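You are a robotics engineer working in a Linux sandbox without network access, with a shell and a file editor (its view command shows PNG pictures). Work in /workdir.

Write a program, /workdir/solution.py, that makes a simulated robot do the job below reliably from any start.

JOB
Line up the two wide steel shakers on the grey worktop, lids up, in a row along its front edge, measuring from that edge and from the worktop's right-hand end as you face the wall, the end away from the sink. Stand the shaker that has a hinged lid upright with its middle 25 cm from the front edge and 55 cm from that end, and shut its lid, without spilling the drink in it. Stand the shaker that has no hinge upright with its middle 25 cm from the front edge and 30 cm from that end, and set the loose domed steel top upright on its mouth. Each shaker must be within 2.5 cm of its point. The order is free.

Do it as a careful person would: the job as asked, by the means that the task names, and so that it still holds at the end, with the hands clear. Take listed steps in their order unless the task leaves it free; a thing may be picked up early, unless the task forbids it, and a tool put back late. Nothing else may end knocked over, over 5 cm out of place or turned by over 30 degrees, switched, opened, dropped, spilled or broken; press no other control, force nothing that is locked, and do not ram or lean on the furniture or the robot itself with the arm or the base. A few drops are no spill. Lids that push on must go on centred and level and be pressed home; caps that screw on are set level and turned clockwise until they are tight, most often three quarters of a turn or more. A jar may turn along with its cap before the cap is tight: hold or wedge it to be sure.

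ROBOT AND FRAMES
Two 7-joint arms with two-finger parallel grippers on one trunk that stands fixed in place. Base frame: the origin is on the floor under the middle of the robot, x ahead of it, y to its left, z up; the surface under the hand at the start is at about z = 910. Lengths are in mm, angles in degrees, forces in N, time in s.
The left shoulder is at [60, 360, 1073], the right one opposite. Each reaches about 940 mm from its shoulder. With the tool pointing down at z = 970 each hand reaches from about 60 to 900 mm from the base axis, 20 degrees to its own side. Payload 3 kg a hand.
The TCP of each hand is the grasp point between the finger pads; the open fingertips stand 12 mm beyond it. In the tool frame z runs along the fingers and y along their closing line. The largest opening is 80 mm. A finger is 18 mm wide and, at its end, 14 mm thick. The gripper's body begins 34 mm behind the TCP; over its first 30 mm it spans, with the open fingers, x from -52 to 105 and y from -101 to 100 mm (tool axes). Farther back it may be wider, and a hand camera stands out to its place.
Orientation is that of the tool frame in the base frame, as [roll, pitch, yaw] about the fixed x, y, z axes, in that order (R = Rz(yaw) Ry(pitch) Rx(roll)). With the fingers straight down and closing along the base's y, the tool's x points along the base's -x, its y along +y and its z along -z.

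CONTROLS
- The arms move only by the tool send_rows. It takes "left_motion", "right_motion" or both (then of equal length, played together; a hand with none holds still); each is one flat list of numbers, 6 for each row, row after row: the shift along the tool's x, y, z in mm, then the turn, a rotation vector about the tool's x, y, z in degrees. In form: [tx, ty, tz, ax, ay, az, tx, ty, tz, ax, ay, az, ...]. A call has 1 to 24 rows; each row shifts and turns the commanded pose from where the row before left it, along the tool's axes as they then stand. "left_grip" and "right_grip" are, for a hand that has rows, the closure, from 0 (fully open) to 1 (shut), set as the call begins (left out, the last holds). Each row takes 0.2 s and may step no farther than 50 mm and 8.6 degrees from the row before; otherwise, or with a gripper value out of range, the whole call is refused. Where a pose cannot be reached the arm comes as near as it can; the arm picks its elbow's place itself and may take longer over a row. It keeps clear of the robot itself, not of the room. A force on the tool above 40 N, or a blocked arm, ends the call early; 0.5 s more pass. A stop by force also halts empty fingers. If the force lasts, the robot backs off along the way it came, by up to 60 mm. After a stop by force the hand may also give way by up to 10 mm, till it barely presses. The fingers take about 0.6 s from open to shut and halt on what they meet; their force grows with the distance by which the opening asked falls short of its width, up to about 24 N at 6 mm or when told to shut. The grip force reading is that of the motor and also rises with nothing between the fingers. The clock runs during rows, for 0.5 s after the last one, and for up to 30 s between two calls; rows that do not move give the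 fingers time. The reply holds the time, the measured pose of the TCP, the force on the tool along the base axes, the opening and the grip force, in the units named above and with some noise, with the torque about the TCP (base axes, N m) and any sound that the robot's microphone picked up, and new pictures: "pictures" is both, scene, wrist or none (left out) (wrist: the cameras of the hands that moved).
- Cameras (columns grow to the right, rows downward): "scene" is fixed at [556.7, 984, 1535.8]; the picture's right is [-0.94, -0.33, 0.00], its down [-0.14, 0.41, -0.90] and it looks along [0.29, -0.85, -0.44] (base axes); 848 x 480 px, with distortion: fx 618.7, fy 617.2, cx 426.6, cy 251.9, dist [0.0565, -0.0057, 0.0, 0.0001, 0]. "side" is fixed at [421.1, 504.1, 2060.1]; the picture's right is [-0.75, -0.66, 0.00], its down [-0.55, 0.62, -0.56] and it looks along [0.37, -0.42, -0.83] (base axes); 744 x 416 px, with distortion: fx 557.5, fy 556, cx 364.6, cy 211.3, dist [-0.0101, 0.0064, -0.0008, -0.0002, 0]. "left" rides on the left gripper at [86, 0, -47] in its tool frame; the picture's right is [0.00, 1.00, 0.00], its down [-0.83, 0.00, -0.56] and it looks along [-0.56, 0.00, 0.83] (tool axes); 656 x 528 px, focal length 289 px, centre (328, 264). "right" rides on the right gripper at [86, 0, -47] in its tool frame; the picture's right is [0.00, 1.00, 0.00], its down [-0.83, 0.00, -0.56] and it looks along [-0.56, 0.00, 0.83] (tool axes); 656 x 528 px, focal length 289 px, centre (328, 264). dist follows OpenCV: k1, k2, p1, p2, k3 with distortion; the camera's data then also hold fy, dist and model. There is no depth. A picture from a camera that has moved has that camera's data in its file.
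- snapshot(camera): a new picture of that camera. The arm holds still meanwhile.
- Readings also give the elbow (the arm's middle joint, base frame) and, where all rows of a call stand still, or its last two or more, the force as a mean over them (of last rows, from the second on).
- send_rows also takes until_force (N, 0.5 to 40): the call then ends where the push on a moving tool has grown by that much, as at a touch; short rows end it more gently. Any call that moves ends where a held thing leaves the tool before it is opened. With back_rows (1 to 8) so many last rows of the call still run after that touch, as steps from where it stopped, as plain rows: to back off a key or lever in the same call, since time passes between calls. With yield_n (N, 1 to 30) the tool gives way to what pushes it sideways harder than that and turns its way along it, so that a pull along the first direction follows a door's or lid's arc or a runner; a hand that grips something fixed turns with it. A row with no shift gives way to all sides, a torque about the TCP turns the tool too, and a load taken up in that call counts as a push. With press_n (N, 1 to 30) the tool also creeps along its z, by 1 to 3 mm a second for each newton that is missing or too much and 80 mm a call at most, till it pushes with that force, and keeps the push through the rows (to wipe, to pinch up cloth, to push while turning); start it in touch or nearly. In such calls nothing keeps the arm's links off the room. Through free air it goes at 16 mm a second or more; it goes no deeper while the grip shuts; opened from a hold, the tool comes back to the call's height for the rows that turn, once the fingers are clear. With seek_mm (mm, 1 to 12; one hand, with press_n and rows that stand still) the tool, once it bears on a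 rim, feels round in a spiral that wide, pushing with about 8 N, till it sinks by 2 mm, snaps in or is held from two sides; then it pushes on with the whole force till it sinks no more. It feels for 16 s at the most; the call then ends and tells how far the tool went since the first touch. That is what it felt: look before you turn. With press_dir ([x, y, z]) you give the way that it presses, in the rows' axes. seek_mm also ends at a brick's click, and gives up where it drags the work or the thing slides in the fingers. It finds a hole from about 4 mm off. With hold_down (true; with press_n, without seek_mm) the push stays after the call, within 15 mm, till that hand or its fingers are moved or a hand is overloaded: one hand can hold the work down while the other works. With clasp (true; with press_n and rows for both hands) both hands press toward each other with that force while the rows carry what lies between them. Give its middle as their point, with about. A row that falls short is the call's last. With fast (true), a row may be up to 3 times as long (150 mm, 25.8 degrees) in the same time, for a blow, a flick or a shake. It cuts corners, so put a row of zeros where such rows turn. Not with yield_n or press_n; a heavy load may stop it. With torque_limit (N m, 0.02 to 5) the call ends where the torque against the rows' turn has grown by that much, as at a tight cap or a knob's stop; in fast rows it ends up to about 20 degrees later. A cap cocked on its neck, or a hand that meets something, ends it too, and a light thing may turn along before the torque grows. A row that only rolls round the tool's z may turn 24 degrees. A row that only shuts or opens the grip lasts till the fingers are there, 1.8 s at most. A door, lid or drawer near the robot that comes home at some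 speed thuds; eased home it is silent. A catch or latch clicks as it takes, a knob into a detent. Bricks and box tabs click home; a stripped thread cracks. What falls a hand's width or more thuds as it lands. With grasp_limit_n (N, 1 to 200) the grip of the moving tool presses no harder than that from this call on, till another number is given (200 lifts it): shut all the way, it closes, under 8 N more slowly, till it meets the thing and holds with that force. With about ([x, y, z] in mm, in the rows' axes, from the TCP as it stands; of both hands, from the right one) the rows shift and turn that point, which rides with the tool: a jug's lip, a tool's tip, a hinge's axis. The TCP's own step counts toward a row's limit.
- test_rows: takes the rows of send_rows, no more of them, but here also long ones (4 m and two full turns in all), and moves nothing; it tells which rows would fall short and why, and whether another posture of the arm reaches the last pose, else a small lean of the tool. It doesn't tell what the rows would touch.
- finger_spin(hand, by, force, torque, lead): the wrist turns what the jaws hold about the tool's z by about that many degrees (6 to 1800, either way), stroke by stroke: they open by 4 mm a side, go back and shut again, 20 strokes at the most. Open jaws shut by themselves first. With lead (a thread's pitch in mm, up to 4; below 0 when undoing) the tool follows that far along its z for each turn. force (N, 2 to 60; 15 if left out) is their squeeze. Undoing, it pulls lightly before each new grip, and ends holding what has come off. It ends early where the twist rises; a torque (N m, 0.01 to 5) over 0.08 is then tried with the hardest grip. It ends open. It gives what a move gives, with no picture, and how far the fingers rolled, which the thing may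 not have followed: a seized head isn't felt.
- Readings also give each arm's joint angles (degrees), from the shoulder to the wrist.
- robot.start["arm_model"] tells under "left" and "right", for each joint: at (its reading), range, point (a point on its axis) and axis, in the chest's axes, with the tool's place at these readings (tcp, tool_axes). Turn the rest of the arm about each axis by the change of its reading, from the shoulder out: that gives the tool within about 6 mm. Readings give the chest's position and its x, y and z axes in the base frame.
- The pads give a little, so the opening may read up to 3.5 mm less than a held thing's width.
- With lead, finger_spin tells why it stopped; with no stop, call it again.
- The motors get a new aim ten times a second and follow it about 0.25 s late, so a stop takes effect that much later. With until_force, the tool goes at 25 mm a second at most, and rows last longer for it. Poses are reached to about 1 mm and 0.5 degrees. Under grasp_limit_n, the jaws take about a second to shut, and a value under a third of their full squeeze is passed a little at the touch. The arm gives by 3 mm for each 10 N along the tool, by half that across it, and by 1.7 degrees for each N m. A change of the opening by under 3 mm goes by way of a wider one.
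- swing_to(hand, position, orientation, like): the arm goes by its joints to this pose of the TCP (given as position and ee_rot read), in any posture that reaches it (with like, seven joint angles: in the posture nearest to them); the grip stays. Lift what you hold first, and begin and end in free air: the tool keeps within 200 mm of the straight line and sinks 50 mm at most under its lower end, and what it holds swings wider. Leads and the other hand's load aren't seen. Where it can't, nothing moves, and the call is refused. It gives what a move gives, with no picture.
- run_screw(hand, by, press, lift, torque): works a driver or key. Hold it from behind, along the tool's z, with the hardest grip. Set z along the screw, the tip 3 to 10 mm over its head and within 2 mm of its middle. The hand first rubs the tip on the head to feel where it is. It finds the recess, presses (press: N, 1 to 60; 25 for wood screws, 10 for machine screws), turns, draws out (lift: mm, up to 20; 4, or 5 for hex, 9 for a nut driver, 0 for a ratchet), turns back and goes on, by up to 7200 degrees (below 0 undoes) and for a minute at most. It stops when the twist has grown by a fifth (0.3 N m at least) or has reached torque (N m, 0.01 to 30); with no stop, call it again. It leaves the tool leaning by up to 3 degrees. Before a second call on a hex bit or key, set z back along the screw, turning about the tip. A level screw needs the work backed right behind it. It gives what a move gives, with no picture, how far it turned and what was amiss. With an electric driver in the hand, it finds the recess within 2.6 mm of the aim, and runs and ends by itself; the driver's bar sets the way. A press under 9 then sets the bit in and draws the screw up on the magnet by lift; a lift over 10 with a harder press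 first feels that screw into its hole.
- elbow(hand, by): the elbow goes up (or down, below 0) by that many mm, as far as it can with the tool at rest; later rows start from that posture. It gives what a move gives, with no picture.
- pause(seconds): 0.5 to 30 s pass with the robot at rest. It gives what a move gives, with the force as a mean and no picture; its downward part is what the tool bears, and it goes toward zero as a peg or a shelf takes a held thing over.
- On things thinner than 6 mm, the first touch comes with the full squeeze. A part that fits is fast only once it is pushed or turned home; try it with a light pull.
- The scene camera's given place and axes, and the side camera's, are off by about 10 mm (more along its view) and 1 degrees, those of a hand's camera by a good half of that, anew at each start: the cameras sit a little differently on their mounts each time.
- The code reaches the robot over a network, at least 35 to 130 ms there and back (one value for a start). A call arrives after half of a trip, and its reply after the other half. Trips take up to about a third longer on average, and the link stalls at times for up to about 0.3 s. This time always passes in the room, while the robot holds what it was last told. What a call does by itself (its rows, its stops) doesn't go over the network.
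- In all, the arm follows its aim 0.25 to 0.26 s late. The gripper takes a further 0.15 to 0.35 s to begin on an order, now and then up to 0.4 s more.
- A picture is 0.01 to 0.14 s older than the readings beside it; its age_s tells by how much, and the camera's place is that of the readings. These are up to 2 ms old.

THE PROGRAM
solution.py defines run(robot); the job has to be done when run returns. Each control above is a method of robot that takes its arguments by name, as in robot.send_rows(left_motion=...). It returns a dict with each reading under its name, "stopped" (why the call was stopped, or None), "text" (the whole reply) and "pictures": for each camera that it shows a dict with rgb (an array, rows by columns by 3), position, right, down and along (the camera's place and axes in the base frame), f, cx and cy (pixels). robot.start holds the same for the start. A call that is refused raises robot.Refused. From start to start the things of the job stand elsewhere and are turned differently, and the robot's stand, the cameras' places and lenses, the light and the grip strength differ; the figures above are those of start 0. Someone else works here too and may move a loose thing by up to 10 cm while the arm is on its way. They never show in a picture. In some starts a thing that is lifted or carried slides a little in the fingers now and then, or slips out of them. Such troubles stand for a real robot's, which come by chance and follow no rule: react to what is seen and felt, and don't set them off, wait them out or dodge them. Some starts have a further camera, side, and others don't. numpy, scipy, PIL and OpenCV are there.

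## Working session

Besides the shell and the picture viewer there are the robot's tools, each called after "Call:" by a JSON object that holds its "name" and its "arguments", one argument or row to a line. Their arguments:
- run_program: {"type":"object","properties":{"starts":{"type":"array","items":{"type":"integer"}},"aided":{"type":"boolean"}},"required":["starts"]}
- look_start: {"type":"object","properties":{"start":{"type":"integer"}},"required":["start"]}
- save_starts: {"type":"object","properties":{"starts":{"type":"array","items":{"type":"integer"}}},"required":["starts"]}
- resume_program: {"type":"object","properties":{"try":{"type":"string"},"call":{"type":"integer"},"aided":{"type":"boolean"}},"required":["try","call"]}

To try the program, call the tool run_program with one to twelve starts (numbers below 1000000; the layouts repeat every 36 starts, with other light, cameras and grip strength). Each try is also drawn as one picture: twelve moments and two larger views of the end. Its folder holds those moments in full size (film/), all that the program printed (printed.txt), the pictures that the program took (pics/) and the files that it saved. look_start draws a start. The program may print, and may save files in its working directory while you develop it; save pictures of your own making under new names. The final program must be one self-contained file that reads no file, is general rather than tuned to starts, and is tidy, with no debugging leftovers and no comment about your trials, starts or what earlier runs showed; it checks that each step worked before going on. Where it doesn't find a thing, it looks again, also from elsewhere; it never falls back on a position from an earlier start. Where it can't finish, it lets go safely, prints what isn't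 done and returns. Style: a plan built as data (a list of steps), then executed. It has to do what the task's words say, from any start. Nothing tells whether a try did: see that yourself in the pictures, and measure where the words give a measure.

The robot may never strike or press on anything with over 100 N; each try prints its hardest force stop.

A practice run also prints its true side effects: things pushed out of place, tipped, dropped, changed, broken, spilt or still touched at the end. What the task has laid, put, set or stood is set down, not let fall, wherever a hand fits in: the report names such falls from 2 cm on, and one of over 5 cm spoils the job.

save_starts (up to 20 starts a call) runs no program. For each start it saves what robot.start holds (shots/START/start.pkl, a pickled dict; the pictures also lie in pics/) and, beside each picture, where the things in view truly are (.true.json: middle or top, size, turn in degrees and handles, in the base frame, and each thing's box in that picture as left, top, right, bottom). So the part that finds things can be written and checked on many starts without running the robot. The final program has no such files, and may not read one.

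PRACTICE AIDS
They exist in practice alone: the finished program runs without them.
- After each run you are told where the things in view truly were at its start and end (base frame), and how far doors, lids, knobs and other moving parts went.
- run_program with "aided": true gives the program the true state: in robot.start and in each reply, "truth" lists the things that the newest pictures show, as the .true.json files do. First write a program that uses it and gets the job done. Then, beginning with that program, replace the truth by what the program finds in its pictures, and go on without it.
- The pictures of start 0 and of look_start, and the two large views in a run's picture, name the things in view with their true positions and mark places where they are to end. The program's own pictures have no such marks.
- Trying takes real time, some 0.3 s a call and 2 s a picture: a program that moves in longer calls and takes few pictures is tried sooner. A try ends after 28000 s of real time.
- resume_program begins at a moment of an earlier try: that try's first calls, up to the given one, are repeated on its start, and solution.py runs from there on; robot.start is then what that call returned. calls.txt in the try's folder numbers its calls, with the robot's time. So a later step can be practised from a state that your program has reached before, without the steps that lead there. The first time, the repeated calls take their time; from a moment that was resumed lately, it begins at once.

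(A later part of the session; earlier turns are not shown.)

```bash
cd /workdir; cat > summ.py <<'E'
import json,glob,pickle,sys,os
for s in sorted(int(x) for x in os.listdir('shots')):
    T={}
    for f in glob.glob(f'shots/{s}/pics/*.true.json'):
        for t in json.load(open(f))['things']: T[t['name']]=t
    st=pickle.load(open(f'shots/{s}/start.pkl','rb'))
    print('==',s,list(st['pictures']),st['left_position'],st['right_position'],st['chest position'],st['pictures']['scene']['position'])
    for n,t in T.items():
        print('   ',n,{k:v for k,v in t.items() if k not in('name','box','moves','tilt')})
E
python3 summ.py | cut -c1-220 | head -150
```

```text
== 0 ['scene', 'right', 'left', 'side'] [436.8, 211.5, 1359.7] [566.1, -272.1, 1313.1] [-0.1, 0.0, 1073.0] [ 556.7  984.  1535.8]
    steel shaker {'centre': [867.0, 150.0, 993.0], 'size': [86.0, 84.0, 165.0], 'yaw': 0.0, 'foot_top_z': [910.0, 1075.0]}
    right back bar worktop {'top': [838.0, -33.0, 910.0], 'size': [1027.0, 596.0], 'yaw': -90.0}
    shaker lid {'centre': [867.0, 221.0, 1122.0], 'handles': [[867.0, 242.0, 1168.0]], 'axis': [-1.0, 0.0, 0.0], 'pivot': [867.0, 198.0, 1078.0], 'now': 115.2, 'shut_open': [0.0, 120.0]}
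    cocktail shaker {'centre': [717.0, -120.0, 981.0], 'size': [84.0, 82.0, 142.0], 'yaw': 0.0, 'foot_top_z': [910.0, 1052.0]}
    shaker top {'centre': [763.0, -369.0, 956.0], 'size': [86.0, 84.0, 93.0], 'yaw': 17.0, 'foot_top_z': [910.0, 1003.0], 'handles': [[763.0, -369.0, 987.0]]}
    liqueur bottle {'centre': [964.0, -276.0, 1556.0], 'size': [72.0, 72.0, 253.0], 'yaw': -101.0, 'foot_top_z': [1430.0, 1683.0]}
== 1 ['scene', 'right', 'left', 'side'] [590.8, 222.5, 1316.8] [465.1, -138.2, 1348.3] [-0.0, 0.1, 1073.1] [ 287.5 -871.1 1558.4]
    steel shaker {'centre': [875.0, 200.0, 993.0], 'size': [86.0, 84.0, 165.0], 'yaw': 0.0, 'foot_top_z': [910.0, 1075.0]}
    right back bar worktop {'top': [838.0, 17.0, 910.0], 'size': [1027.0, 596.0], 'yaw': -90.0}
    shaker lid {'centre': [875.0, 271.0, 1122.0], 'handles': [[875.0, 292.0, 1168.0]], 'axis': [-1.0, 0.0, 0.0], 'pivot': [875.0, 248.0, 1078.0], 'now': 115.2, 'shut_open': [0.0, 120.0]}
    cocktail shaker {'centre': [729.0, -86.0, 981.0], 'size': [84.0, 82.0, 142.0], 'yaw': -100.0, 'foot_top_z': [910.0, 1052.0]}
    shaker top {'centre': [738.0, -345.0, 956.0], 'size': [86.0, 84.0, 93.0], 'yaw': 103.0, 'foot_top_z': [910.0, 1003.0], 'handles': [[738.0, -345.0, 987.0]]}
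    brandy bottle {'centre': [975.0, 204.0, 1551.0], 'size': [88.0, 88.0, 243.0], 'yaw': -87.0, 'foot_top_z': [1430.0, 1673.0]}
== 2 ['scene', 'right', 'left', 'side'] [566.9, 255.9, 1341.7] [535.9, -231.7, 1363.3] [0.0, 0.2, 1072.9] [ 291.9  841.9 1492.8]
    steel shaker {'centre': [901.0, 149.0, 993.0], 'size': [86.0, 84.0, 165.0], 'yaw': -12.0, 'foot_top_z': [910.0, 1075.0]}
    right back bar worktop {'top': [888.0, -33.0, 910.0], 'size': [1027.0, 596.0], 'yaw': -90.0}
    shaker lid {'centre': [915.0, 218.0, 1122.0], 'handles': [[919.0, 240.0, 1168.0]], 'axis': [-0.98, 0.2, 0.0], 'pivot': [911.0, 196.0, 1078.0], 'now': 115.2, 'shut_open': [0.0, 120.0]}
    cocktail shaker {'centre': [802.0, -112.0, 981.0], 'size': [84.0, 82.0, 142.0], 'yaw': 173.0, 'foot_top_z': [910.0, 1052.0]}
    shaker top {'centre': [849.0, -397.0, 956.0], 'size': [86.0, 84.0, 93.0], 'yaw': 92.0, 'foot_top_z': [910.0, 1003.0], 'handles': [[849.0, -397.0, 987.0]]}
== 3 ['scene', 'right', 'left', 'side'] [413.8, 252.9, 1404.7] [466.6, -133.3, 1327.8] [-0.2, -0.1, 1073.0] [  -2.3  837.6 1364.2]
    steel shaker {'centre': [927.0, 250.0, 993.0], 'size': [86.0, 84.0, 165.0], 'yaw': 0.0, 'foot_top_z': [910.0, 1075.0]}
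    right back bar worktop {'top': [838.0, 67.0, 910.0], 'size': [1027.0, 596.0], 'yaw': -90.0}
    shaker lid {'centre': [927.0, 321.0, 1122.0], 'handles': [[927.0, 342.0, 1168.0]], 'axis': [-1.0, 0.0, 0.0], 'pivot': [927.0, 298.0, 1078.0], 'now': 115.2, 'shut_open': [0.0, 120.0]}
    cocktail shaker {'centre': [837.0, -25.0, 981.0], 'size': [84.0, 82.0, 142.0], 'yaw': 159.0, 'foot_top_z': [910.0, 1052.0]}
    shaker top {'centre': [855.0, -302.0, 956.0], 'size': [86.0, 84.0, 93.0], 'yaw': 174.0, 'foot_top_z': [910.0, 1003.0], 'handles': [[855.0, -302.0, 987.0]]}
== 4 ['scene', 'right', 'left', 'side'] [507.0, 194.0, 1348.4] [432.3, -220.2, 1364.0] [0.1, 0.1, 1073.0] [ 121.6  794.  1593.8]
    steel shaker {'centre': [862.0, 200.0, 993.0], 'size': [86.0, 84.0, 165.0], 'yaw': 0.0, 'foot_top_z': [910.0, 1075.0]}
    right back bar worktop {'top': [838.0, 17.0, 910.0], 'size': [1027.0, 596.0], 'yaw': -90.0}
    shaker lid {'centre': [862.0, 271.0, 1122.0], 'handles': [[862.0, 292.0, 1168.0]], 'axis': [-1.0, 0.0, 0.0], 'pivot': [862.0, 248.0, 1078.0], 'now': 115.2, 'shut_open': [0.0, 120.0]}
    cocktail shaker {'centre': [747.0, -74.0, 981.0], 'size': [84.0, 82.0, 142.0], 'yaw': -88.0, 'foot_top_z': [910.0, 1052.0]}
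    shaker top {'centre': [746.0, -361.0, 956.0], 'size': [86.0, 84.0, 93.0], 'yaw': -89.0, 'foot_top_z': [910.0, 1003.0], 'handles': [[746.0, -361.0, 987.0]]}
== 5 ['scene', 'right', 'left', 'side'] [439.7, 204.6, 1310.9] [470.1, -120.0, 1377.1] [0.0, -0.0, 1073.2] [  84.5  858.6 1472.9]
    steel shaker {'centre': [880.0, 269.0, 993.0], 'size': [86.0, 84.0, 165.0], 'yaw': 0.0, 'foot_top_z': [910.0, 1075.0]}
    right back bar worktop {'top': [888.0, 67.0, 910.0], 'size': [1027.0, 596.0], 'yaw': -90.0}
    shaker lid {'centre': [880.0, 340.0, 1122.0], 'handles': [[880.0, 361.0, 1168.0]], 'axis': [-1.0, 0.0, 0.0], 'pivot': [880.0, 317.0, 1078.0], 'now': 115.2, 'shut_open': [0.0, 120.0]}
    cocktail shaker {'centre': [808.0, -18.0, 981.0], 'size': [84.0, 82.0, 142.0], 'yaw': -59.0, 'foot_top_z': [910.0, 1052.0]}
    shaker top {'centre': [804.0, -280.0, 956.0], 'size': [86.0, 84.0, 93.0], 'yaw': 99.0, 'foot_top_z': [910.0, 1003.0], 'handles': [[804.0, -280.0, 987.0]]}
== 6 ['scene', 'right', 'left', 'side'] [583.4, 221.8, 1320.5] [549.5, -249.4, 1358.5] [0.2, 0.1, 1073.1] [ 236.6 -925.8 1353.9]
    steel shaker {'centre': [904.0, 143.0, 993.0], 'size': [86.0, 84.0, 165.0], 'yaw': 1.0, 'foot_top_z': [910.0, 1075.0]}
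    right back bar worktop {'top': [838.0, -33.0, 910.0], 'size': [1027.0, 596.0], 'yaw': -90.0}
    shaker lid {'centre': [903.0, 214.0, 1122.0], 'handles': [[903.0, 235.0, 1168.0]], 'axis': [-1.0, -0.01, 0.0], 'pivot': [903.0, 191.0, 1078.0], 'now': 115.2, 'shut_open': [0.0, 120.0]}
    cocktail shaker {'centre': [816.0, -135.0, 981.0], 'size': [84.0, 82.0, 142.0], 'yaw': 124.0, 'foot_top_z': [910.0, 1052.0]}
    shaker top {'centre': [816.0, -370.0, 956.0], 'size': [86.0, 84.0, 93.0], 'yaw': 177.0, 'foot_top_z': [910.0, 1003.0], 'handles': [[816.0, -370.0, 987.0]]}
    brandy bottle {'centre': [975.0, 154.0, 1551.0], 'size': [88.0, 88.0, 243.0], 'yaw': -87.0, 'foot_top_z': [1430.0, 1673.0]}
    liqueur bottle {'centre': [964.0, -276.0, 1556.0], 'size': [72.0, 72.0, 253.0], 'yaw': -101.0, 'foot_top_z': [1430.0, 1683.0]}
    dry gin bottle {'centre': [971.0, 284.0, 1564.0], 'size': [82.0, 82.0, 268.0], 'yaw': -102.0, 'foot_top_z': [1430.0, 1698.0]}
== 7 ['scene', 'right', 'left', 'side'] [519.1, 284.1, 1342.1] [522.6, -221.5, 1375.2] [0.1, 0.1, 1073.1] [-151.3  997.7 1541.2]
    steel shaker {'centre': [881.0, 181.0, 993.0], 'size': [86.0, 84.0, 165.0], 'yaw': -1.0, 'foot_top_z': [910.0, 1075.0]}
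    right back bar worktop {'top': [838.0, 17.0, 910.0], 'size': [1027.0, 596.0], 'yaw': -90.0}
    shaker lid {'centre': [882.0, 252.0, 1122.0], 'handles': [[883.0, 273.0, 1168.0]], 'axis': [-1.0, 0.02, 0.0], 'pivot': [882.0, 229.0, 1078.0], 'now': 115.2, 'shut_open': [0.0, 120.0]}
    cocktail shaker {'centre': [779.0, -88.0, 981.0], 'size': [84.0, 82.0, 142.0], 'yaw': -140.0, 'foot_top_z': [910.0, 1052.0]}
    shaker top {'centre': [786.0, -335.0, 956.0], 'size': [86.0, 84.0, 93.0], 'yaw': 10.0, 'foot_top_z': [910.0, 1003.0], 'handles': [[786.0, -335.0, 987.0]]}
== 8 ['scene', 'right', 'left', 'side'] [455.3, 168.0, 1373.2] [529.6, -187.7, 1326.3] [0.0, -0.3, 1072.9] [ 107.7  755.6 1606.3]
    steel shaker {'centre': [811.0, 200.0, 993.0], 'size': [86.0, 84.0, 165.0], 'yaw': 0.0, 'foot_top_z': [910.0, 1075.0]}
    right back bar worktop {'top': [838.0, 17.0, 910.0], 'size': [1027.0, 596.0], 'yaw': -90.0}
    shaker lid {'centre': [811.0, 271.0, 1122.0], 'handles': [[811.0, 292.0, 1168.0]], 'axis': [-1.0, 0.0, 0.0], 'pivot': [811.0, 248.0, 1078.0], 'now': 115.2, 'shut_open': [0.0, 120.0]}
    cocktail shaker {'centre': [715.0, -88.0, 981.0], 'size': [84.0, 82.0, 142.0], 'yaw': 92.0, 'foot_top_z': [910.0, 1052.0]}
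    shaker top {'centre': [762.0, -309.0, 956.0], 'size': [86.0, 84.0, 93.0], 'yaw': 180.0, 'foot_top_z': [910.0, 1003.0], 'handles': [[762.0, -309.0, 987.0]]}
== 9 ['scene', 'right', 'left', 'side'] [459.0, 156.4, 1386.1] [520.2, -255.6, 1340.0] [0.1, 0.2, 1073.0] [ 196.3 -853.8 1462.5]
    steel shaker {'centre': [926.0, 200.0, 993.0], 'size': [86.0, 84.0, 165.0], 'yaw': 0.0, 'foot_top_z': [910.0, 1075.0]}
    right back bar worktop {'top': [888.0, 17.0, 910.0], 'size': [1027.0, 596.0], 'yaw': -90.0}
    shaker lid {'centre': [926.0, 271.0, 1122.0], 'handles': [[926.0, 292.0, 1168.0]], 'axis': [-1.0, 0.0, 0.0], 'pivot': [926.0, 248.0, 1078.0], 'now': 115.2, 'shut_open': [0.0, 120.0]}
    cocktail shaker {'centre': [845.0, -76.0, 981.0], 'size': [84.0, 82.0, 142.0], 'yaw': -118.0, 'foot_top_z': [910.0, 1052.0]}
    shaker top {'centre': [876.0, -357.0, 956.0], 'size': [86.0, 84.0, 93.0], 'yaw': -170.0, 'foot_top_z': [910.0, 1003.0], 'handles': [[876.0, -357.0, 987.0]]}
== 10 ['scene', 'right', 'left', 'side'] [429.0, 226.8, 1381.9] [507.1, -199.1, 1326.5] [0.0, -0.1, 1072.9] [  14.9  726.2 1534.2]
    steel shaker {'centre': [828.0, 196.0, 993.0], 'size': [86.0, 84.0, 165.0], 'yaw': 9.0, 'foot_top_z': [910.0, 1075.0]}
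    right back bar worktop {'top': [838.0, 17.0, 910.0], 'size': [1027.0, 596.0], 'yaw': -90.0}
    shaker lid {'centre': [817.0, 266.0, 1122.0], 'handles': [[813.0, 287.0, 1168.0]], 'axis': [-0.99, -0.16, 0.0], 'pivot': [820.0, 243.0, 1078.0], 'now': 115.2, 'shut_open': [0.0, 120.0]}
    cocktail shaker {'centre': [740.0, -57.0, 981.0], 'size': [84.0, 82.0, 142.0], 'yaw': -85.0, 'foot_top_z': [910.0, 1052.0]}
    shaker top {'centre': [769.0, -316.0, 956.0], 'size': [86.0, 84.0, 93.0], 'yaw': 136.0, 'foot_top_z': [910.0, 1003.0], 'handles': [[769.0, -316.0, 987.0]]}
== 11 ['scene', 'right', 'left', 'side'] [454.9, 243.8, 1381.5] [396.6, -105.9, 1406.6] [-0.0, 0.0, 1073.0] [ 954.8 -986.6 1482.5]
    steel shaker {'centre': [882.0, 250.0, 993.0], 'size': [86.0, 84.0, 165.0], 'yaw': 0.0, 'foot_top_z': [910.0, 1075.0]}
    right back bar worktop {'top': [838.0, 67.0, 910.0], 'size': [1027.0, 596.0], 'yaw': -90.0}
    shaker lid {'centre': [882.0, 321.0, 1122.0], 'handles': [[882.0, 342.0, 1168.0]], 'axis': [-1.0, 0.0, 0.0], 'pivot': [882.0, 298.0, 1078.0], 'now': 115.2, 'shut_open': [0.0, 120.0]}
    cocktail shaker {'centre': [732.0, -20.0, 981.0], 'size': [84.0, 82.0, 142.0], 'yaw': 0.0, 'foot_top_z': [910.0, 1052.0]}
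    shaker top {'centre': [761.0, -269.0, 956.0], 'size': [86.0, 84.0, 93.0], 'yaw': 6.0, 'foot_top_z': [910.0, 1003.0], 'handles': [[761.0, -269.0, 987.0]]}
== 12 ['scene', 'right', 'left', 'side'] [566.8, 225.7, 1301.8] [471.0, -116.2, 1347.9] [-0.0, 0.1, 1072.9] [  67.8  830.  1400. ]
    steel shaker {'centre': [943.0, 250.0, 993.0], 'size': [86.0, 84.0, 165.0], 'yaw': 0.0, 'foot_top_z': [910.0, 1075.0]}
    right back bar worktop {'top': [888.0, 67.0, 910.0], 'size': [1027.0, 596.0], 'yaw': -90.0}
    shaker lid {'centre': [943.0, 321.0, 1122.0], 'handles': [[943.0, 342.0, 1168.0]], 'axis': [-1.0, 0.0, 0.0], 'pivot': [943.0, 298.0, 1078.0], 'now': 115.2, 'shut_open': [0.0, 120.0]}
    cocktail shaker {'centre': [830.0, -32.0, 981.0], 'size': [84.0, 82.0, 142.0], 'yaw': -30.0, 'foot_top_z': [910.0, 1052.0]}
    shaker top {'centre': [885.0, -310.0, 956.0], 'size': [86.0, 84.0, 93.0], 'yaw': -41.0, 'foot_top_z': [910.0, 1003.0], 'handles': [[885.0, -310.0, 987.0]]}
== 13 ['scene', 'right', 'left', 'side'] [506.5, 213.7, 1323.1] [546.6, -153.9, 1325.7] [0.0, -0.0, 1072.8] [ 113.1  751.6 1547.4]
    steel shaker {'centre': [886.0, 200.0, 993.0], 'size': [86.0, 84.0, 165.0], 'yaw': 0.0, 'foot_top_z': [910.0, 1075.0]}
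    right back bar worktop {'top': [838.0, 17.0, 910.0], 'size': [1027.0, 596.0], 'yaw': -90.0}
    shaker lid {'centre': [886.0, 271.0, 1122.0], 'handles': [[886.0, 292.0, 1168.0]], 'axis': [-1.0, 0.0, 0.0], 'pivot': [886.0, 248.0, 1078.0], 'now': 115.2, 'shut_open': [0.0, 120.0]}
    cocktail shaker {'centre': [755.0, -68.0, 981.0], 'size': [84.0, 82.0, 142.0], 'yaw': 11.0, 'foot_top_z': [910.0, 1052.0]}
    shaker top {'centre': [750.0, -317.0, 956.0], 'size': [86.0, 84.0, 93.0], 'yaw': -89.0, 'foot_top_z': [910.0, 1003.0], 'handles': [[750.0, -317.0, 987.0]]}
== 14 ['scene', 'right', 'left', 'side'] [511.5, 181.4, 1361.0] [436.6, -211.2, 1402.0] [-0.1, -0.2, 1073.0] [ 218.   941.7 1381.8]
    steel shaker {'centre': [902.0, 200.0, 993.0], 'size': [86.0, 84.0, 165.0], 'yaw': 0.0, 'foot_top_z': [910.0, 1075.0]}
    right back bar worktop {'top': [888.0, 17.0, 910.0], 'size': [1027.0, 596.0], 'yaw': -90.0}
    shaker lid {'centre': [902.0, 271.0, 1122.0], 'handles': [[902.0, 292.0, 1168.0]], 'axis': [-1.0, 0.0, 0.0], 'pivot': [902.0, 248.0, 1078.0], 'now': 115.2, 'shut_open': [0.0, 120.0]}
    cocktail shaker {'centre': [820.0, -89.0, 981.0], 'size': [84.0, 82.0, 142.0], 'yaw': 87.0, 'foot_top_z': [910.0, 1052.0]}
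    shaker top {'centre': [841.0, -320.0, 956.0], 'size': [86.0, 84.0, 93.0], 'yaw': -129.0, 'foot_top_z': [910.0, 1003.0], 'handles': [[841.0, -320.0, 987.0]]}
== 15 ['scene', 'right', 'left', 'side'] [545.4, 245.3, 1341.8] [450.0, -181.0, 1363.1] [-0.2, 0.2, 1073.0] [ 918.3 -990.  1506.9]
    steel shaker {'centre': [936.0, 250.0, 993.0], 'size': [86.0, 84.0, 165.0], 'yaw': 0.0, 'foot_top_z': [910.0, 1075.0]}
    right back bar worktop {'top': [888.0, 67.0, 910.0], 'size': [1027.0, 596.0], 'yaw': -90.0}
    shaker lid {'centre': [936.0, 321.0, 1122.0], 'handles': [[936.0, 342.0, 1168.0]], 'axis': [-1.0, 0.0, 0.0], 'pivot': [936.0, 298.0, 1078.0], 'now': 115.2, 'shut_open': [0.0, 120.0]}
    cocktail shaker {'centre': [844.0, -39.0, 981.0], 'size': [84.0, 82.0, 142.0], 'yaw': -91.0, 'foot_top_z': [910.0, 1052.0]}
    shaker top {'centre': [823.0, -269.0, 956.0], 'size': [86.0, 84.0, 93.0], 'yaw': 4.0, 'foot_top_z': [910.0, 1003.0], 'handles': [[823.0, -269.0, 987.0]]}
== 16 ['scene', 'right', 'left', 'side'] [544.5, 351.1, 1347.5] [469.7, -121.3, 1358.7] [0.0, -0.1, 1073.1] [  58.7  802.6 1497.6]
    steel shaker {'centre': [936.0, 256.0, 993.0], 'size': [86.0, 84.0, 165.0], 'yaw': 16.0, 'foot_top_z': [910.0, 1075.0]}
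    right back bar worktop {'top': [838.0, 67.0, 910.0], 'size': [1027.0, 596.0], 'yaw': -90.0}
    shaker lid {'centre': [916.0, 324.0, 1122.0], 'handles': [[910.0, 345.0, 1168.0]], 'axis': [-0.96, -0.28, 0.0], 'pivot': [923.0, 302.0, 1078.0], 'now': 115.2, 'shut_open': [0.0, 120.0]}
    cocktail shaker {'centre': [770.0, -20.0, 981.0], 'size': [84.0, 82.0, 142.0], 'yaw': 0.0, 'foot_top_z': [910.0, 1052.0]}
    shaker top {'centre': [797.0, -261.0, 956.0], 'size': [86.0, 84.0, 93.0], 'yaw': -148.0, 'foot_top_z': [910.0, 1003.0], 'handles': [[797.0, -261.0, 987.0]]}
== 17 ['scene', 'right', 'left', 'side'] [552.7, 271.1, 1314.4] [553.8, -243.1, 1351.5] [-0.1, -0.0, 1072.9] [  86.3  773.2 1403.7]
    steel shaker {'centre': [897.0, 205.0, 993.0], 'size': [86.0, 84.0, 165.0], 'yaw': -6.0, 'foot_top_z': [910.0, 1075.0]}
    right back bar worktop {'top': [838.0, 17.0, 910.0], 'size': [1027.0, 596.0], 'yaw': -90.0}
    shaker lid {'centre': [904.0, 276.0, 1122.0], 'handles': [[906.0, 297.0, 1168.0]], 'axis': [-0.99, 0.1, 0.0], 'pivot': [902.0, 253.0, 1078.0], 'now': 115.2, 'shut_open': [0.0, 120.0]}
    cocktail shaker {'centre': [819.0, -70.0, 981.0], 'size': [84.0, 82.0, 142.0], 'yaw': -127.0, 'foot_top_z': [910.0, 1052.0]}
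    shaker top {'centre': [831.0, -319.0, 956.0], 'size': [86.0, 84.0, 93.0], 'yaw': -97.0, 'foot_top_z': [910.0, 1003.0], 'handles': [[831.0, -319.0, 987.0]]}
    liqueur bottle {'centre': [964.0, -226.0, 1556.0], 'size': [72.0, 72.0, 253.0], 'yaw': -101.0, 'foot_top_z': [1430.0, 1683.0]}
== 18 ['scene', 'right', 'left', 'side'] [451.8, 251.8, 1389.8] [456.4, -164.6, 1305.4] [0.1, -0.0, 1072.9] [  91.8  862.1 1465.6]
    steel shaker {'centre': [883.0, 265.0, 993.0], 'size': [86.0, 84.0, 165.0], 'yaw': 11.0, 'foot_top_z': [910.0, 1075.0]}
    right back bar worktop {'top': [838.0, 67.0, 910.0], 'size': [1027.0, 596.0], 'yaw': -90.0}
    shaker lid {'centre': [869.0, 335.0, 1122.0], 'handles': [[865.0, 356.0, 1168.0]], 'axis': [-0.98, -0.2, 0.0], 'pivot': [874.0, 312.0, 1078.0], 'now': 115.2, 'shut_open': [0.0, 120.0]}
    cocktail shaker {'centre': [736.0, -20.0, 981.0], 'size': [84.0, 82.0, 142.0], 'yaw': 0.0, 'foot_top_z': [910.0, 1052.0]}
    shaker top {'centre': [778.0, -281.0, 956.0], 'size': [86.0, 84.0, 93.0], 'yaw': 177.0, 'foot_top_z': [910.0, 1003.0], 'handles': [[778.0, -281.0, 987.0]]}
== 19 ['scene', 'right', 'left', 'side'] [449.0, 184.0, 1387.3] [442.1, -199.9, 1375.0] [0.0, -0.0, 1073.1] [  898.3 -1088.6  1522.5]
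    steel shaker {'centre': [938.0, 150.0, 993.0], 'size': [86.0, 84.0, 165.0], 'yaw': 0.0, 'foot_top_z': [910.0, 1075.0]}
    right back bar worktop {'top': [888.0, -33.0, 910.0], 'size': [1027.0, 596.0], 'yaw': -90.0}
    shaker lid {'centre': [938.0, 221.0, 1122.0], 'handles': [[938.0, 242.0, 1168.0]], 'axis': [-1.0, 0.0, 0.0], 'pivot': [938.0, 198.0, 1078.0], 'now': 115.2, 'shut_open': [0.0, 120.0]}
    cocktail shaker {'centre': [839.0, -133.0, 981.0], 'size': [84.0, 82.0, 142.0], 'yaw': -32.0, 'foot_top_z': [910.0, 1052.0]}
    shaker top {'centre': [835.0, -382.0, 956.0], 'size': [86.0, 84.0, 93.0], 'yaw': -174.0, 'foot_top_z': [910.0, 1003.0], 'handles': [[835.0, -382.0, 987.0]]}
== 20 ['scene', 'right', 'left', 'side'] [543.0, 270.8, 1330.5] [485.3, -244.4, 1329.7] [-0.1, -0.0, 1073.0] [  839.4 -1330.6  1681. ]
    steel shaker {'centre': [862.0, 200.0, 993.0], 'size': [86.0, 84.0, 165.0], 'yaw': 0.0, 'foot_top_z': [910.0, 1075.0]}
    right back bar worktop {'top': [838.0, 17.0, 910.0], 'size': [1027.0, 596.0], 'yaw': -90.0}
    shaker lid {'centre': [862.0, 271.0, 1122.0], 'handles': [[862.0, 292.0, 1168.0]], 'axis': [-1.0, 0.0, 0.0], 'pivot': [862.0, 248.0, 1078.0], 'now': 115.2, 'shut_open': [0.0, 120.0]}
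    cocktail shaker {'centre': [770.0, -85.0, 981.0], 'size': [84.0, 82.0, 142.0], 'yaw': 17.0, 'foot_top_z': [910.0, 1052.0]}
    shaker top {'centre': [729.0, -331.0, 956.0], 'size': [86.0, 84.0, 93.0], 'yaw': -2.0, 'foot_top_z': [910.0, 1003.0], 'handles': [[729.0, -331.0, 987.0]]}
== 21 ['scene', 'right', 'left', 'side'] [567.1, 312.0, 1345.1] [459.2, -156.2, 1339.2] [0.1, 0.1, 1073.0] [ 565.  -919.  1612.2]
    steel shaker {'centre': [922.0, 250.0, 993.0], 'size': [86.0, 84.0, 165.0], 'yaw': 0.0, 'foot_top_z': [910.0, 1075.0]}
    right back bar worktop {'top': [888.0, 67.0, 910.0], 'size': [1027.0, 596.0], 'yaw': -90.0}
    shaker lid {'centre': [922.0, 321.0, 1122.0], 'handles': [[922.0, 342.0, 1168.0]], 'axis': [-1.0, 0.0, 0.0], 'pivot': [922.0, 298.0, 1078.0], 'now': 115.2, 'shut_open': [0.0, 120.0]}
    cocktail shaker {'centre': [758.0, -37.0, 981.0], 'size': [84.0, 82.0, 142.0], 'yaw': 49.0, 'foot_top_z': [910.0, 1052.0]}
    shaker top {'centre': [802.0, -300.0, 956.0], 'size': [86.0, 84.0, 93.0], 'yaw': 0.0, 'foot_top_z': [910.0, 1003.0], 'handles': [[802.0, -300.0, 987.0]]}
== 22 ['scene', 'right', 'left', 'side'] [458.2, 159.6, 1384.6] [503.4, -216.0, 1354.5] [0.1, -0.0, 1073.0] [ 1014.3 -1081.6  1417.4]
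    steel shaker {'centre': [881.0, 150.0, 993.0], 'size': [86.0, 84.0, 165.0], 'yaw': 0.0, 'foot_top_z': [910.0, 1075.0]}
    right back bar worktop {'top': [838.0, -33.0, 910.0], 'size': [1027.0, 596.0], 'yaw': -90.0}
    shaker lid {'centre': [881.0, 221.0, 1122.0], 'handles': [[881.0, 242.0, 1168.0]], 'axis': [-1.0, 0.0, 0.0], 'pivot': [881.0, 198.0, 1078.0], 'now': 115.2, 'shut_open': [0.0, 120.0]}
    cocktail shaker {'centre': [741.0, -119.0, 981.0], 'size': [84.0, 82.0, 142.0], 'yaw': -105.0, 'foot_top_z': [910.0, 1052.0]}
    shaker top {'centre': [761.0, -400.0, 956.0], 'size': [86.0, 84.0, 93.0], 'yaw': 0.0, 'foot_top_z': [910.0, 1003.0], 'handles': [[761.0, -400.0, 987.0]]}
== 23 ['scene', 'right', 'left', 'side'] [455.6, 166.9, 1404.3] [546.5, -259.8, 1299.4] [0.1, 0.0, 1073.0] [ -52.2 1140.5 1519.7]
    steel shaker {'centre': [915.0, 203.0, 993.0], 'size': [86.0, 84.0, 165.0], 'yaw': 4.0, 'foot_top_z': [910.0, 1075.0]}
    right back bar worktop {'top': [838.0, 17.0, 910.0], 'size': [1027.0, 596.0], 'yaw': -90.0}
    shaker lid {'centre': [910.0, 274.0, 1122.0], 'handles': [[909.0, 295.0, 1168.0]], 'axis': [-1.0, -0.07, 0.0], 'pivot': [912.0, 251.0, 1078.0], 'now': 115.2, 'shut_open': [0.0, 120.0]}
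    cocktail shaker {'centre': [768.0, -86.0, 981.0], 'size': [84.0, 82.0, 142.0], 'yaw': -21.0, 'foot_top_z': [910.0, 1052.0]}
    shaker top {'centre': [788.0, -348.0, 956.0], 'size': [86.0, 84.0, 93.0], 'yaw': -99.0, 'foot_top_z': [910.0, 1003.0], 'handles': [[788.0, -348.0, 987.0]]}Exception ignored on flushing sys.stdout:
BrokenPipeError: [Errno 32] Broken pipe
```

```bash
cd /workdir; cat > summ.py <<'E'
import json,glob,pickle,sys,os
def truth(s):
    T={}
    for f in glob.glob(f'shots/{s}/pics/*.true.json'):
        for t in json.load(open(f))['things']: T[t['name']]=t
    return T
if __name__=='__main__':
  for s in sorted(int(x) for x in os.listdir('shots')):
    T=truth(s)
    st=pickle.load(open(f'shots/{s}/start.pkl','rb'))
    w=T['right back bar worktop']['top']
    def r(n): 
        c=T[n]['centre']; return (int(c[0]),int(c[1])),(int(c[0]-w[0]+308),int(c[1]-w[1]+517))
    print(s,len(st['pictures']),w[:2],T['right back bar worktop']['yaw'],'H',r('steel shaker'),T['steel shaker']['yaw'],T['shaker lid']['now'],'C',r('cocktail shaker'),'T',r('shaker top'))
E
python3 summ.py
python3 - <<'E'
import cv2,numpy as np
for cam in ['scene']:
    ims=[cv2.resize(cv2.imread(f'/workdir/shots/{s}/pics/000_{cam}.png'),(636,360),interpolation=cv2.INTER_AREA) for s in range(1,10)]
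    cv2.imwrite(f'/workdir/pics/m_{cam}.png',np.vstack([np.hstack(ims[i*3:i*3+3]) for i in range(3)]))
for cam in ['right','left']:
    ims=[cv2.imread(f'/workdir/shots/{s}/pics/000_{cam}.png') for s in range(1,7)]
    cv2.imwrite(f'/workdir/pics/m_{cam}.png',np.vstack([np.hstack(ims[i*3:i*3+3]) for i in range(2)]))
E
```

```text
0 4 [838.0, -33.0] -90.0 H ((867, 150), (337, 700)) 0.0 115.2 C ((717, -120), (187, 430)) T ((763, -369), (233, 181))
1 4 [838.0, 17.0] -90.0 H ((875, 200), (345, 700)) 0.0 115.2 C ((729, -86), (199, 414)) T ((738, -345), (208, 155))
2 4 [888.0, -33.0] -90.0 H ((901, 149), (321, 699)) -12.0 115.2 C ((802, -112), (222, 438)) T ((849, -397), (269, 153))
3 4 [838.0, 67.0] -90.0 H ((927, 250), (397, 700)) 0.0 115.2 C ((837, -25), (307, 425)) T ((855, -302), (325, 148))
4 4 [838.0, 17.0] -90.0 H ((862, 200), (332, 700)) 0.0 115.2 C ((747, -74), (217, 426)) T ((746, -361), (216, 139))
5 4 [888.0, 67.0] -90.0 H ((880, 269), (300, 719)) 0.0 115.2 C ((808, -18), (228, 432)) T ((804, -280), (224, 170))
6 4 [838.0, -33.0] -90.0 H ((904, 143), (374, 693)) 1.0 115.2 C ((816, -135), (286, 415)) T ((816, -370), (286, 180))
7 4 [838.0, 17.0] -90.0 H ((881, 181), (351, 681)) -1.0 115.2 C ((779, -88), (249, 412)) T ((786, -335), (256, 165))
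8 4 [838.0, 17.0] -90.0 H ((811, 200), (281, 700)) 0.0 115.2 C ((715, -88), (185, 412)) T ((762, -309), (232, 191))
9 4 [888.0, 17.0] -90.0 H ((926, 200), (346, 700)) 0.0 115.2 C ((845, -76), (265, 424)) T ((876, -357), (296, 143))
10 4 [838.0, 17.0] -90.0 H ((828, 196), (298, 696)) 9.0 115.2 C ((740, -57), (210, 443)) T ((769, -316), (239, 184))
11 4 [838.0, 67.0] -90.0 H ((882, 250), (352, 700)) 0.0 115.2 C ((732, -20), (202, 430)) T ((761, -269), (231, 181))
12 4 [888.0, 67.0] -90.0 H ((943, 250), (363, 700)) 0.0 115.2 C ((830, -32), (250, 418)) T ((885, -310), (305, 140))
13 4 [838.0, 17.0] -90.0 H ((886, 200), (356, 700)) 0.0 115.2 C ((755, -68), (225, 432)) T ((750, -317), (220, 183))
14 4 [888.0, 17.0] -90.0 H ((902, 200), (322, 700)) 0.0 115.2 C ((820, -89), (240, 411)) T ((841, -320), (261, 180))
15 4 [888.0, 67.0] -90.0 H ((936, 250), (356, 700)) 0.0 115.2 C ((844, -39), (264, 411)) T ((823, -269), (243, 181))
16 4 [838.0, 67.0] -90.0 H ((936, 256), (406, 706)) 16.0 115.2 C ((770, -20), (240, 430)) T ((797, -261), (267, 189))
17 4 [838.0, 17.0] -90.0 H ((897, 205), (367, 705)) -6.0 115.2 C ((819, -70), (289, 430)) T ((831, -319), (301, 181))
18 4 [838.0, 67.0] -90.0 H ((883, 265), (353, 715)) 11.0 115.2 C ((736, -20), (206, 430)) T ((778, -281), (248, 169))
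19 4 [888.0, -33.0] -90.0 H ((938, 150), (358, 700)) 0.0 115.2 C ((839, -133), (259, 417)) T ((835, -382), (255, 168))
20 4 [838.0, 17.0] -90.0 H ((862, 200), (332, 700)) 0.0 115.2 C ((770, -85), (240, 415)) T ((729, -331), (199, 169))
21 4 [888.0, 67.0] -90.0 H ((922, 250), (342, 700)) 0.0 115.2 C ((758, -37), (178, 413)) T ((802, -300), (222, 150))
22 4 [838.0, -33.0] -90.0 H ((881, 150), (351, 700)) 0.0 115.2 C ((741, -119), (211, 431)) T ((761, -400), (231, 150))
23 4 [838.0, 17.0] -90.0 H ((915, 203), (385, 703)) 4.0 115.2 C ((768, -86), (238, 414)) T ((788, -348), (258, 152))
24 4 [838.0, 67.0] -90.0 H ((884, 250), (354, 700)) 0.0 115.2 C ((719, -32), (189, 418)) T ((761, -288), (231, 162))
25 4 [838.0, 17.0] -90.0 H ((890, 200), (360, 700)) 0.0 115.2 C ((767, -68), (237, 432)) T ((776, -321), (246, 179))
26 4 [838.0, 17.0] -90.0 H ((897, 200), (367, 700)) 0.0 115.2 C ((801, -63), (271, 437)) T ((848, -358), (318, 142))
27 4 [838.0, -33.0] -90.0 H ((860, 150), (330, 700)) 0.0 115.2 C ((770, -130), (240, 420)) T ((757, -371), (227, 179))
28 4 [838.0, 17.0] -90.0 H ((854, 200), (324, 700)) 0.0 115.2 C ((761, -62), (231, 438)) T ((734, -350), (204, 150))
29 4 [838.0, 67.0] -90.0 H ((899, 250), (369, 700)) 0.0 115.2 C ((769, -30), (239, 420)) T ((771, -289), (241, 161))
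30 4 [888.0, -33.0] -90.0 H ((930, 157), (350, 707)) 14.0 115.2 C ((795, -138), (215, 412)) T ((814, -361), (234, 189))
31 4 [838.0, -33.0] -90.0 H ((878, 150), (348, 700)) 0.0 115.2 C ((744, -111), (214, 439)) T ((747, -376), (217, 174))
32 4 [838.0, 67.0] -90.0 H ((898, 250), (368, 700)) 0.0 115.2 C ((748, -20), (218, 430)) T ((769, -263), (239, 187))
33 4 [838.0, 17.0] -90.0 H ((859, 192), (329, 692)) -8.0 115.2 C ((758, -85), (228, 415)) T ((792, -343), (262, 157))
34 4 [838.0, 67.0] -90.0 H ((900, 252), (370, 702)) -2.0 115.2 C ((797, -18), (267, 432)) T ((823, -267), (293, 183))
35 4 [838.0, 17.0] -90.0 H ((892, 200), (362, 700)) 0.0 115.2 C ((803, -72), (273, 428)) T ((785, -309), (255, 191))
36 4 [838.0, -33.0] -90.0 H ((867, 150), (337, 700)) 0.0 115.2 C ((717, -120), (187, 430)) T ((763, -369), (233, 181))
37 4 [838.0, 17.0] -90.0 H ((875, 200), (345, 700)) 0.0 115.2 C ((729, -86), (199, 414)) T ((738, -345), (208, 155))
38 4 [888.0, -33.0] -90.0 H ((901, 149), (321, 699)) -12.0 115.2 C ((802, -112), (222, 438)) T ((849, -397), (269, 153))
39 4 [838.0, 67.0] -90.0 H ((927, 250), (397, 700)) 0.0 115.2 C ((837, -25), (307, 425)) T ((855, -302), (325, 148))
```

View /workdir/pics/m_scene.png

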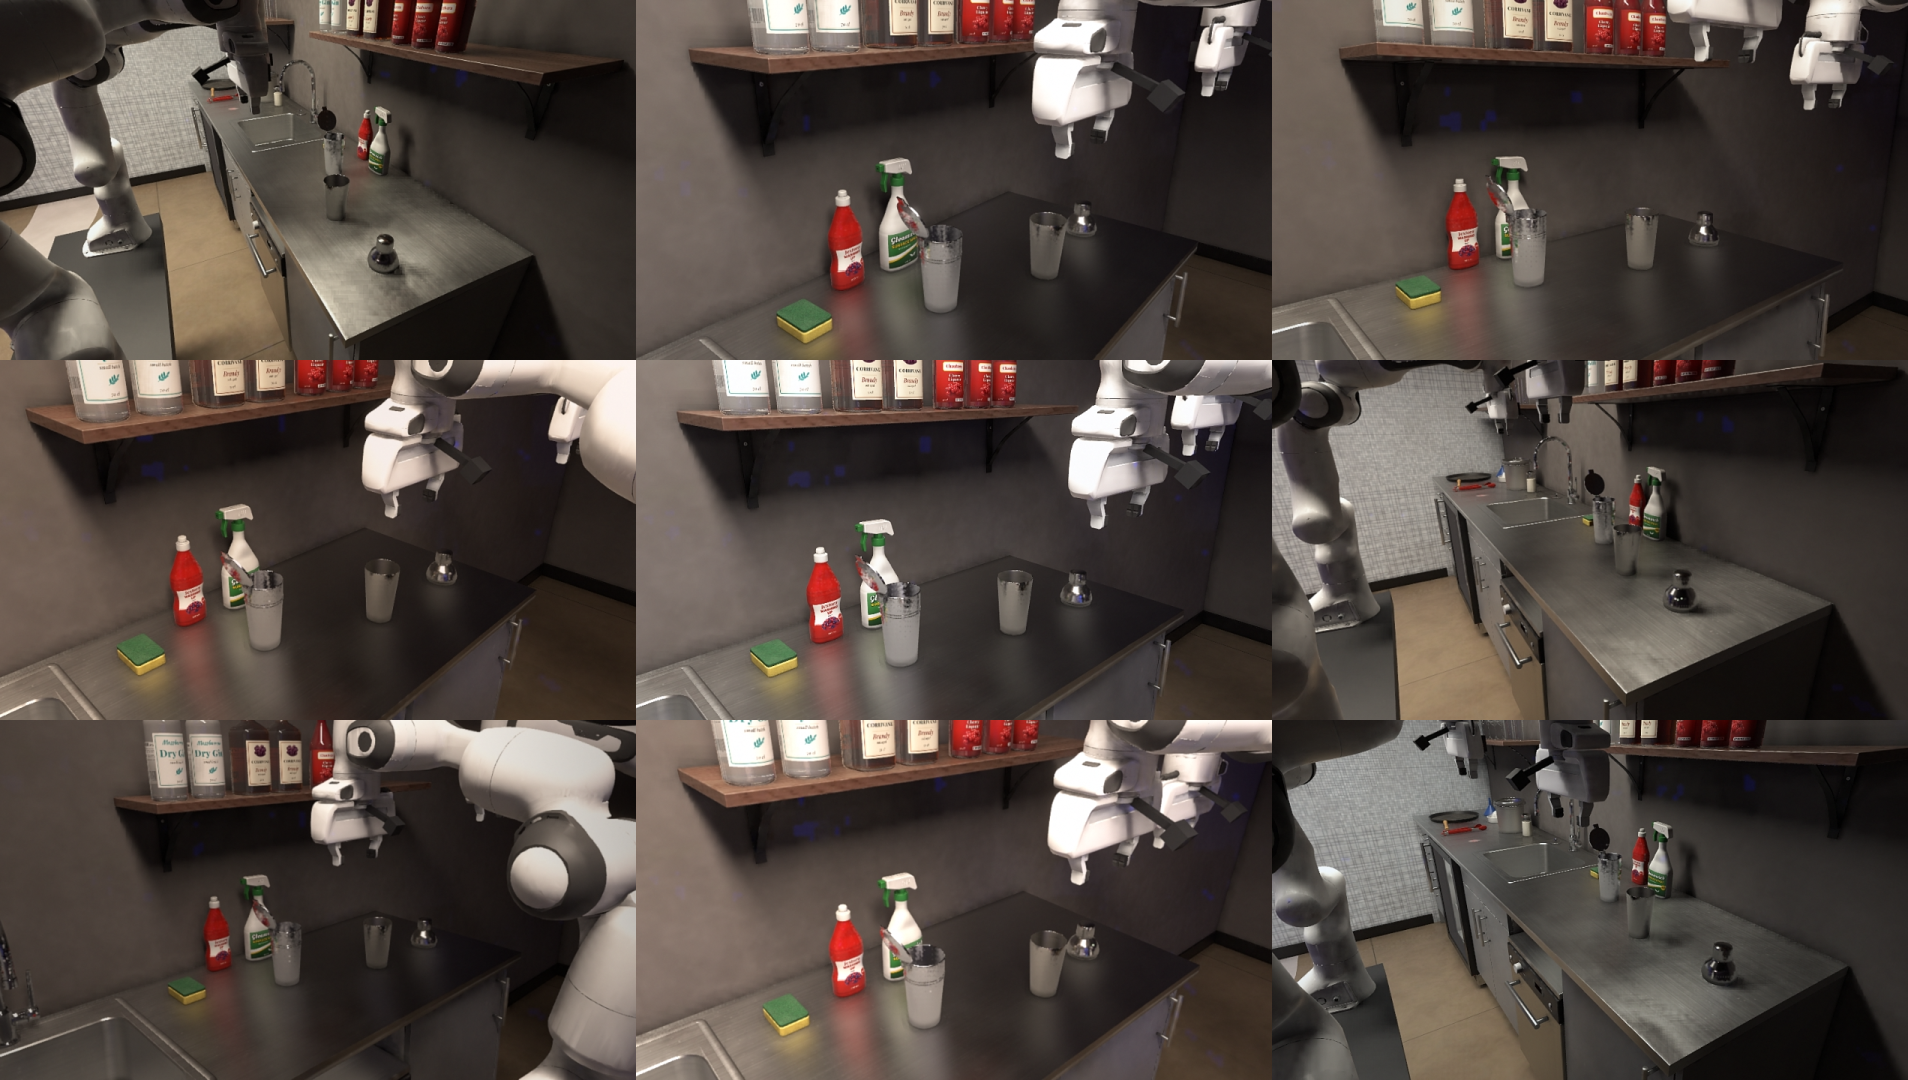

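View /workdir/pics/m_right.png

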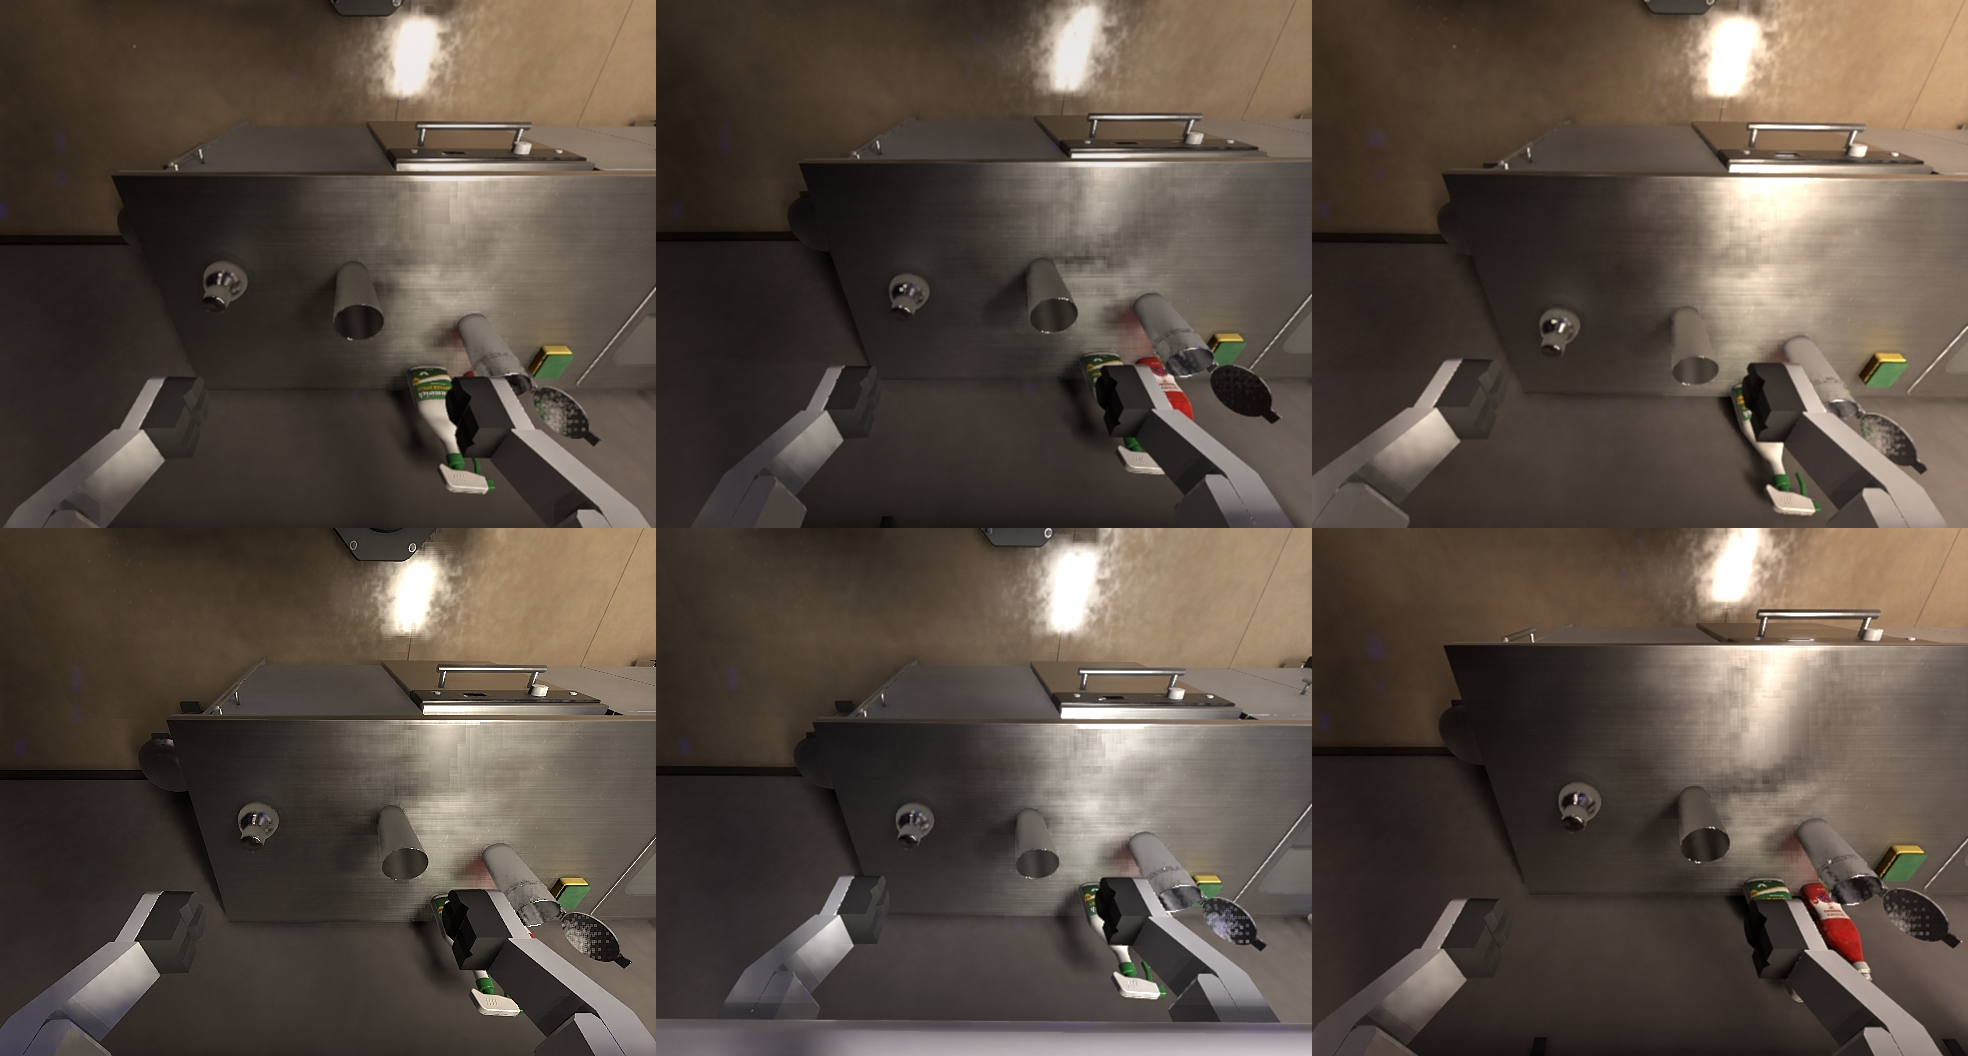

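```bash
cd /workdir; cat > crop.py <<'E'
import cv2,numpy as np,json,sys
def crop(s,cam,names,pad=12,H=450):
    im=cv2.imread(f'/workdir/shots/{s}/pics/000_{cam}.png')
    T={t['name']:t for t in json.load(open(f'/workdir/shots/{s}/pics/000_{cam}.true.json'))['things']}
    b=np.array([T[n]['box'] for n in names if n in T and 'box' in T[n]])
    x0,y0=np.maximum(b[:,:2].min(0)-pad,0);x1,y1=b[:,2:].max(0)+pad
    c=im[y0:y1,x0:x1]
    c=cv2.resize(c,None,fx=H/c.shape[0],fy=H/c.shape[0],interpolation=cv2.INTER_CUBIC)
    return (255*(c/255.)**0.7).astype(np.uint8)
def rows(rs):
    rs=[np.hstack(r) for r in rs]; W=max(r.shape[1] for r in rs)
    return np.vstack([np.pad(r,((0,0),(0,W-r.shape[1]),(0,0))) for r in rs])
if __name__=='__main__':
    cv2.imwrite('pics/z.png',rows([[crop(s,'scene',['steel shaker','shaker lid']) for s in (0,4,5,8,6)],[crop(s,'scene',['cocktail shaker']) for s in (4,6)]+[crop(s,'scene',['shaker top']) for s in (6,9,4)]]))
E
python3 crop.py
```

```text
(no output)
```

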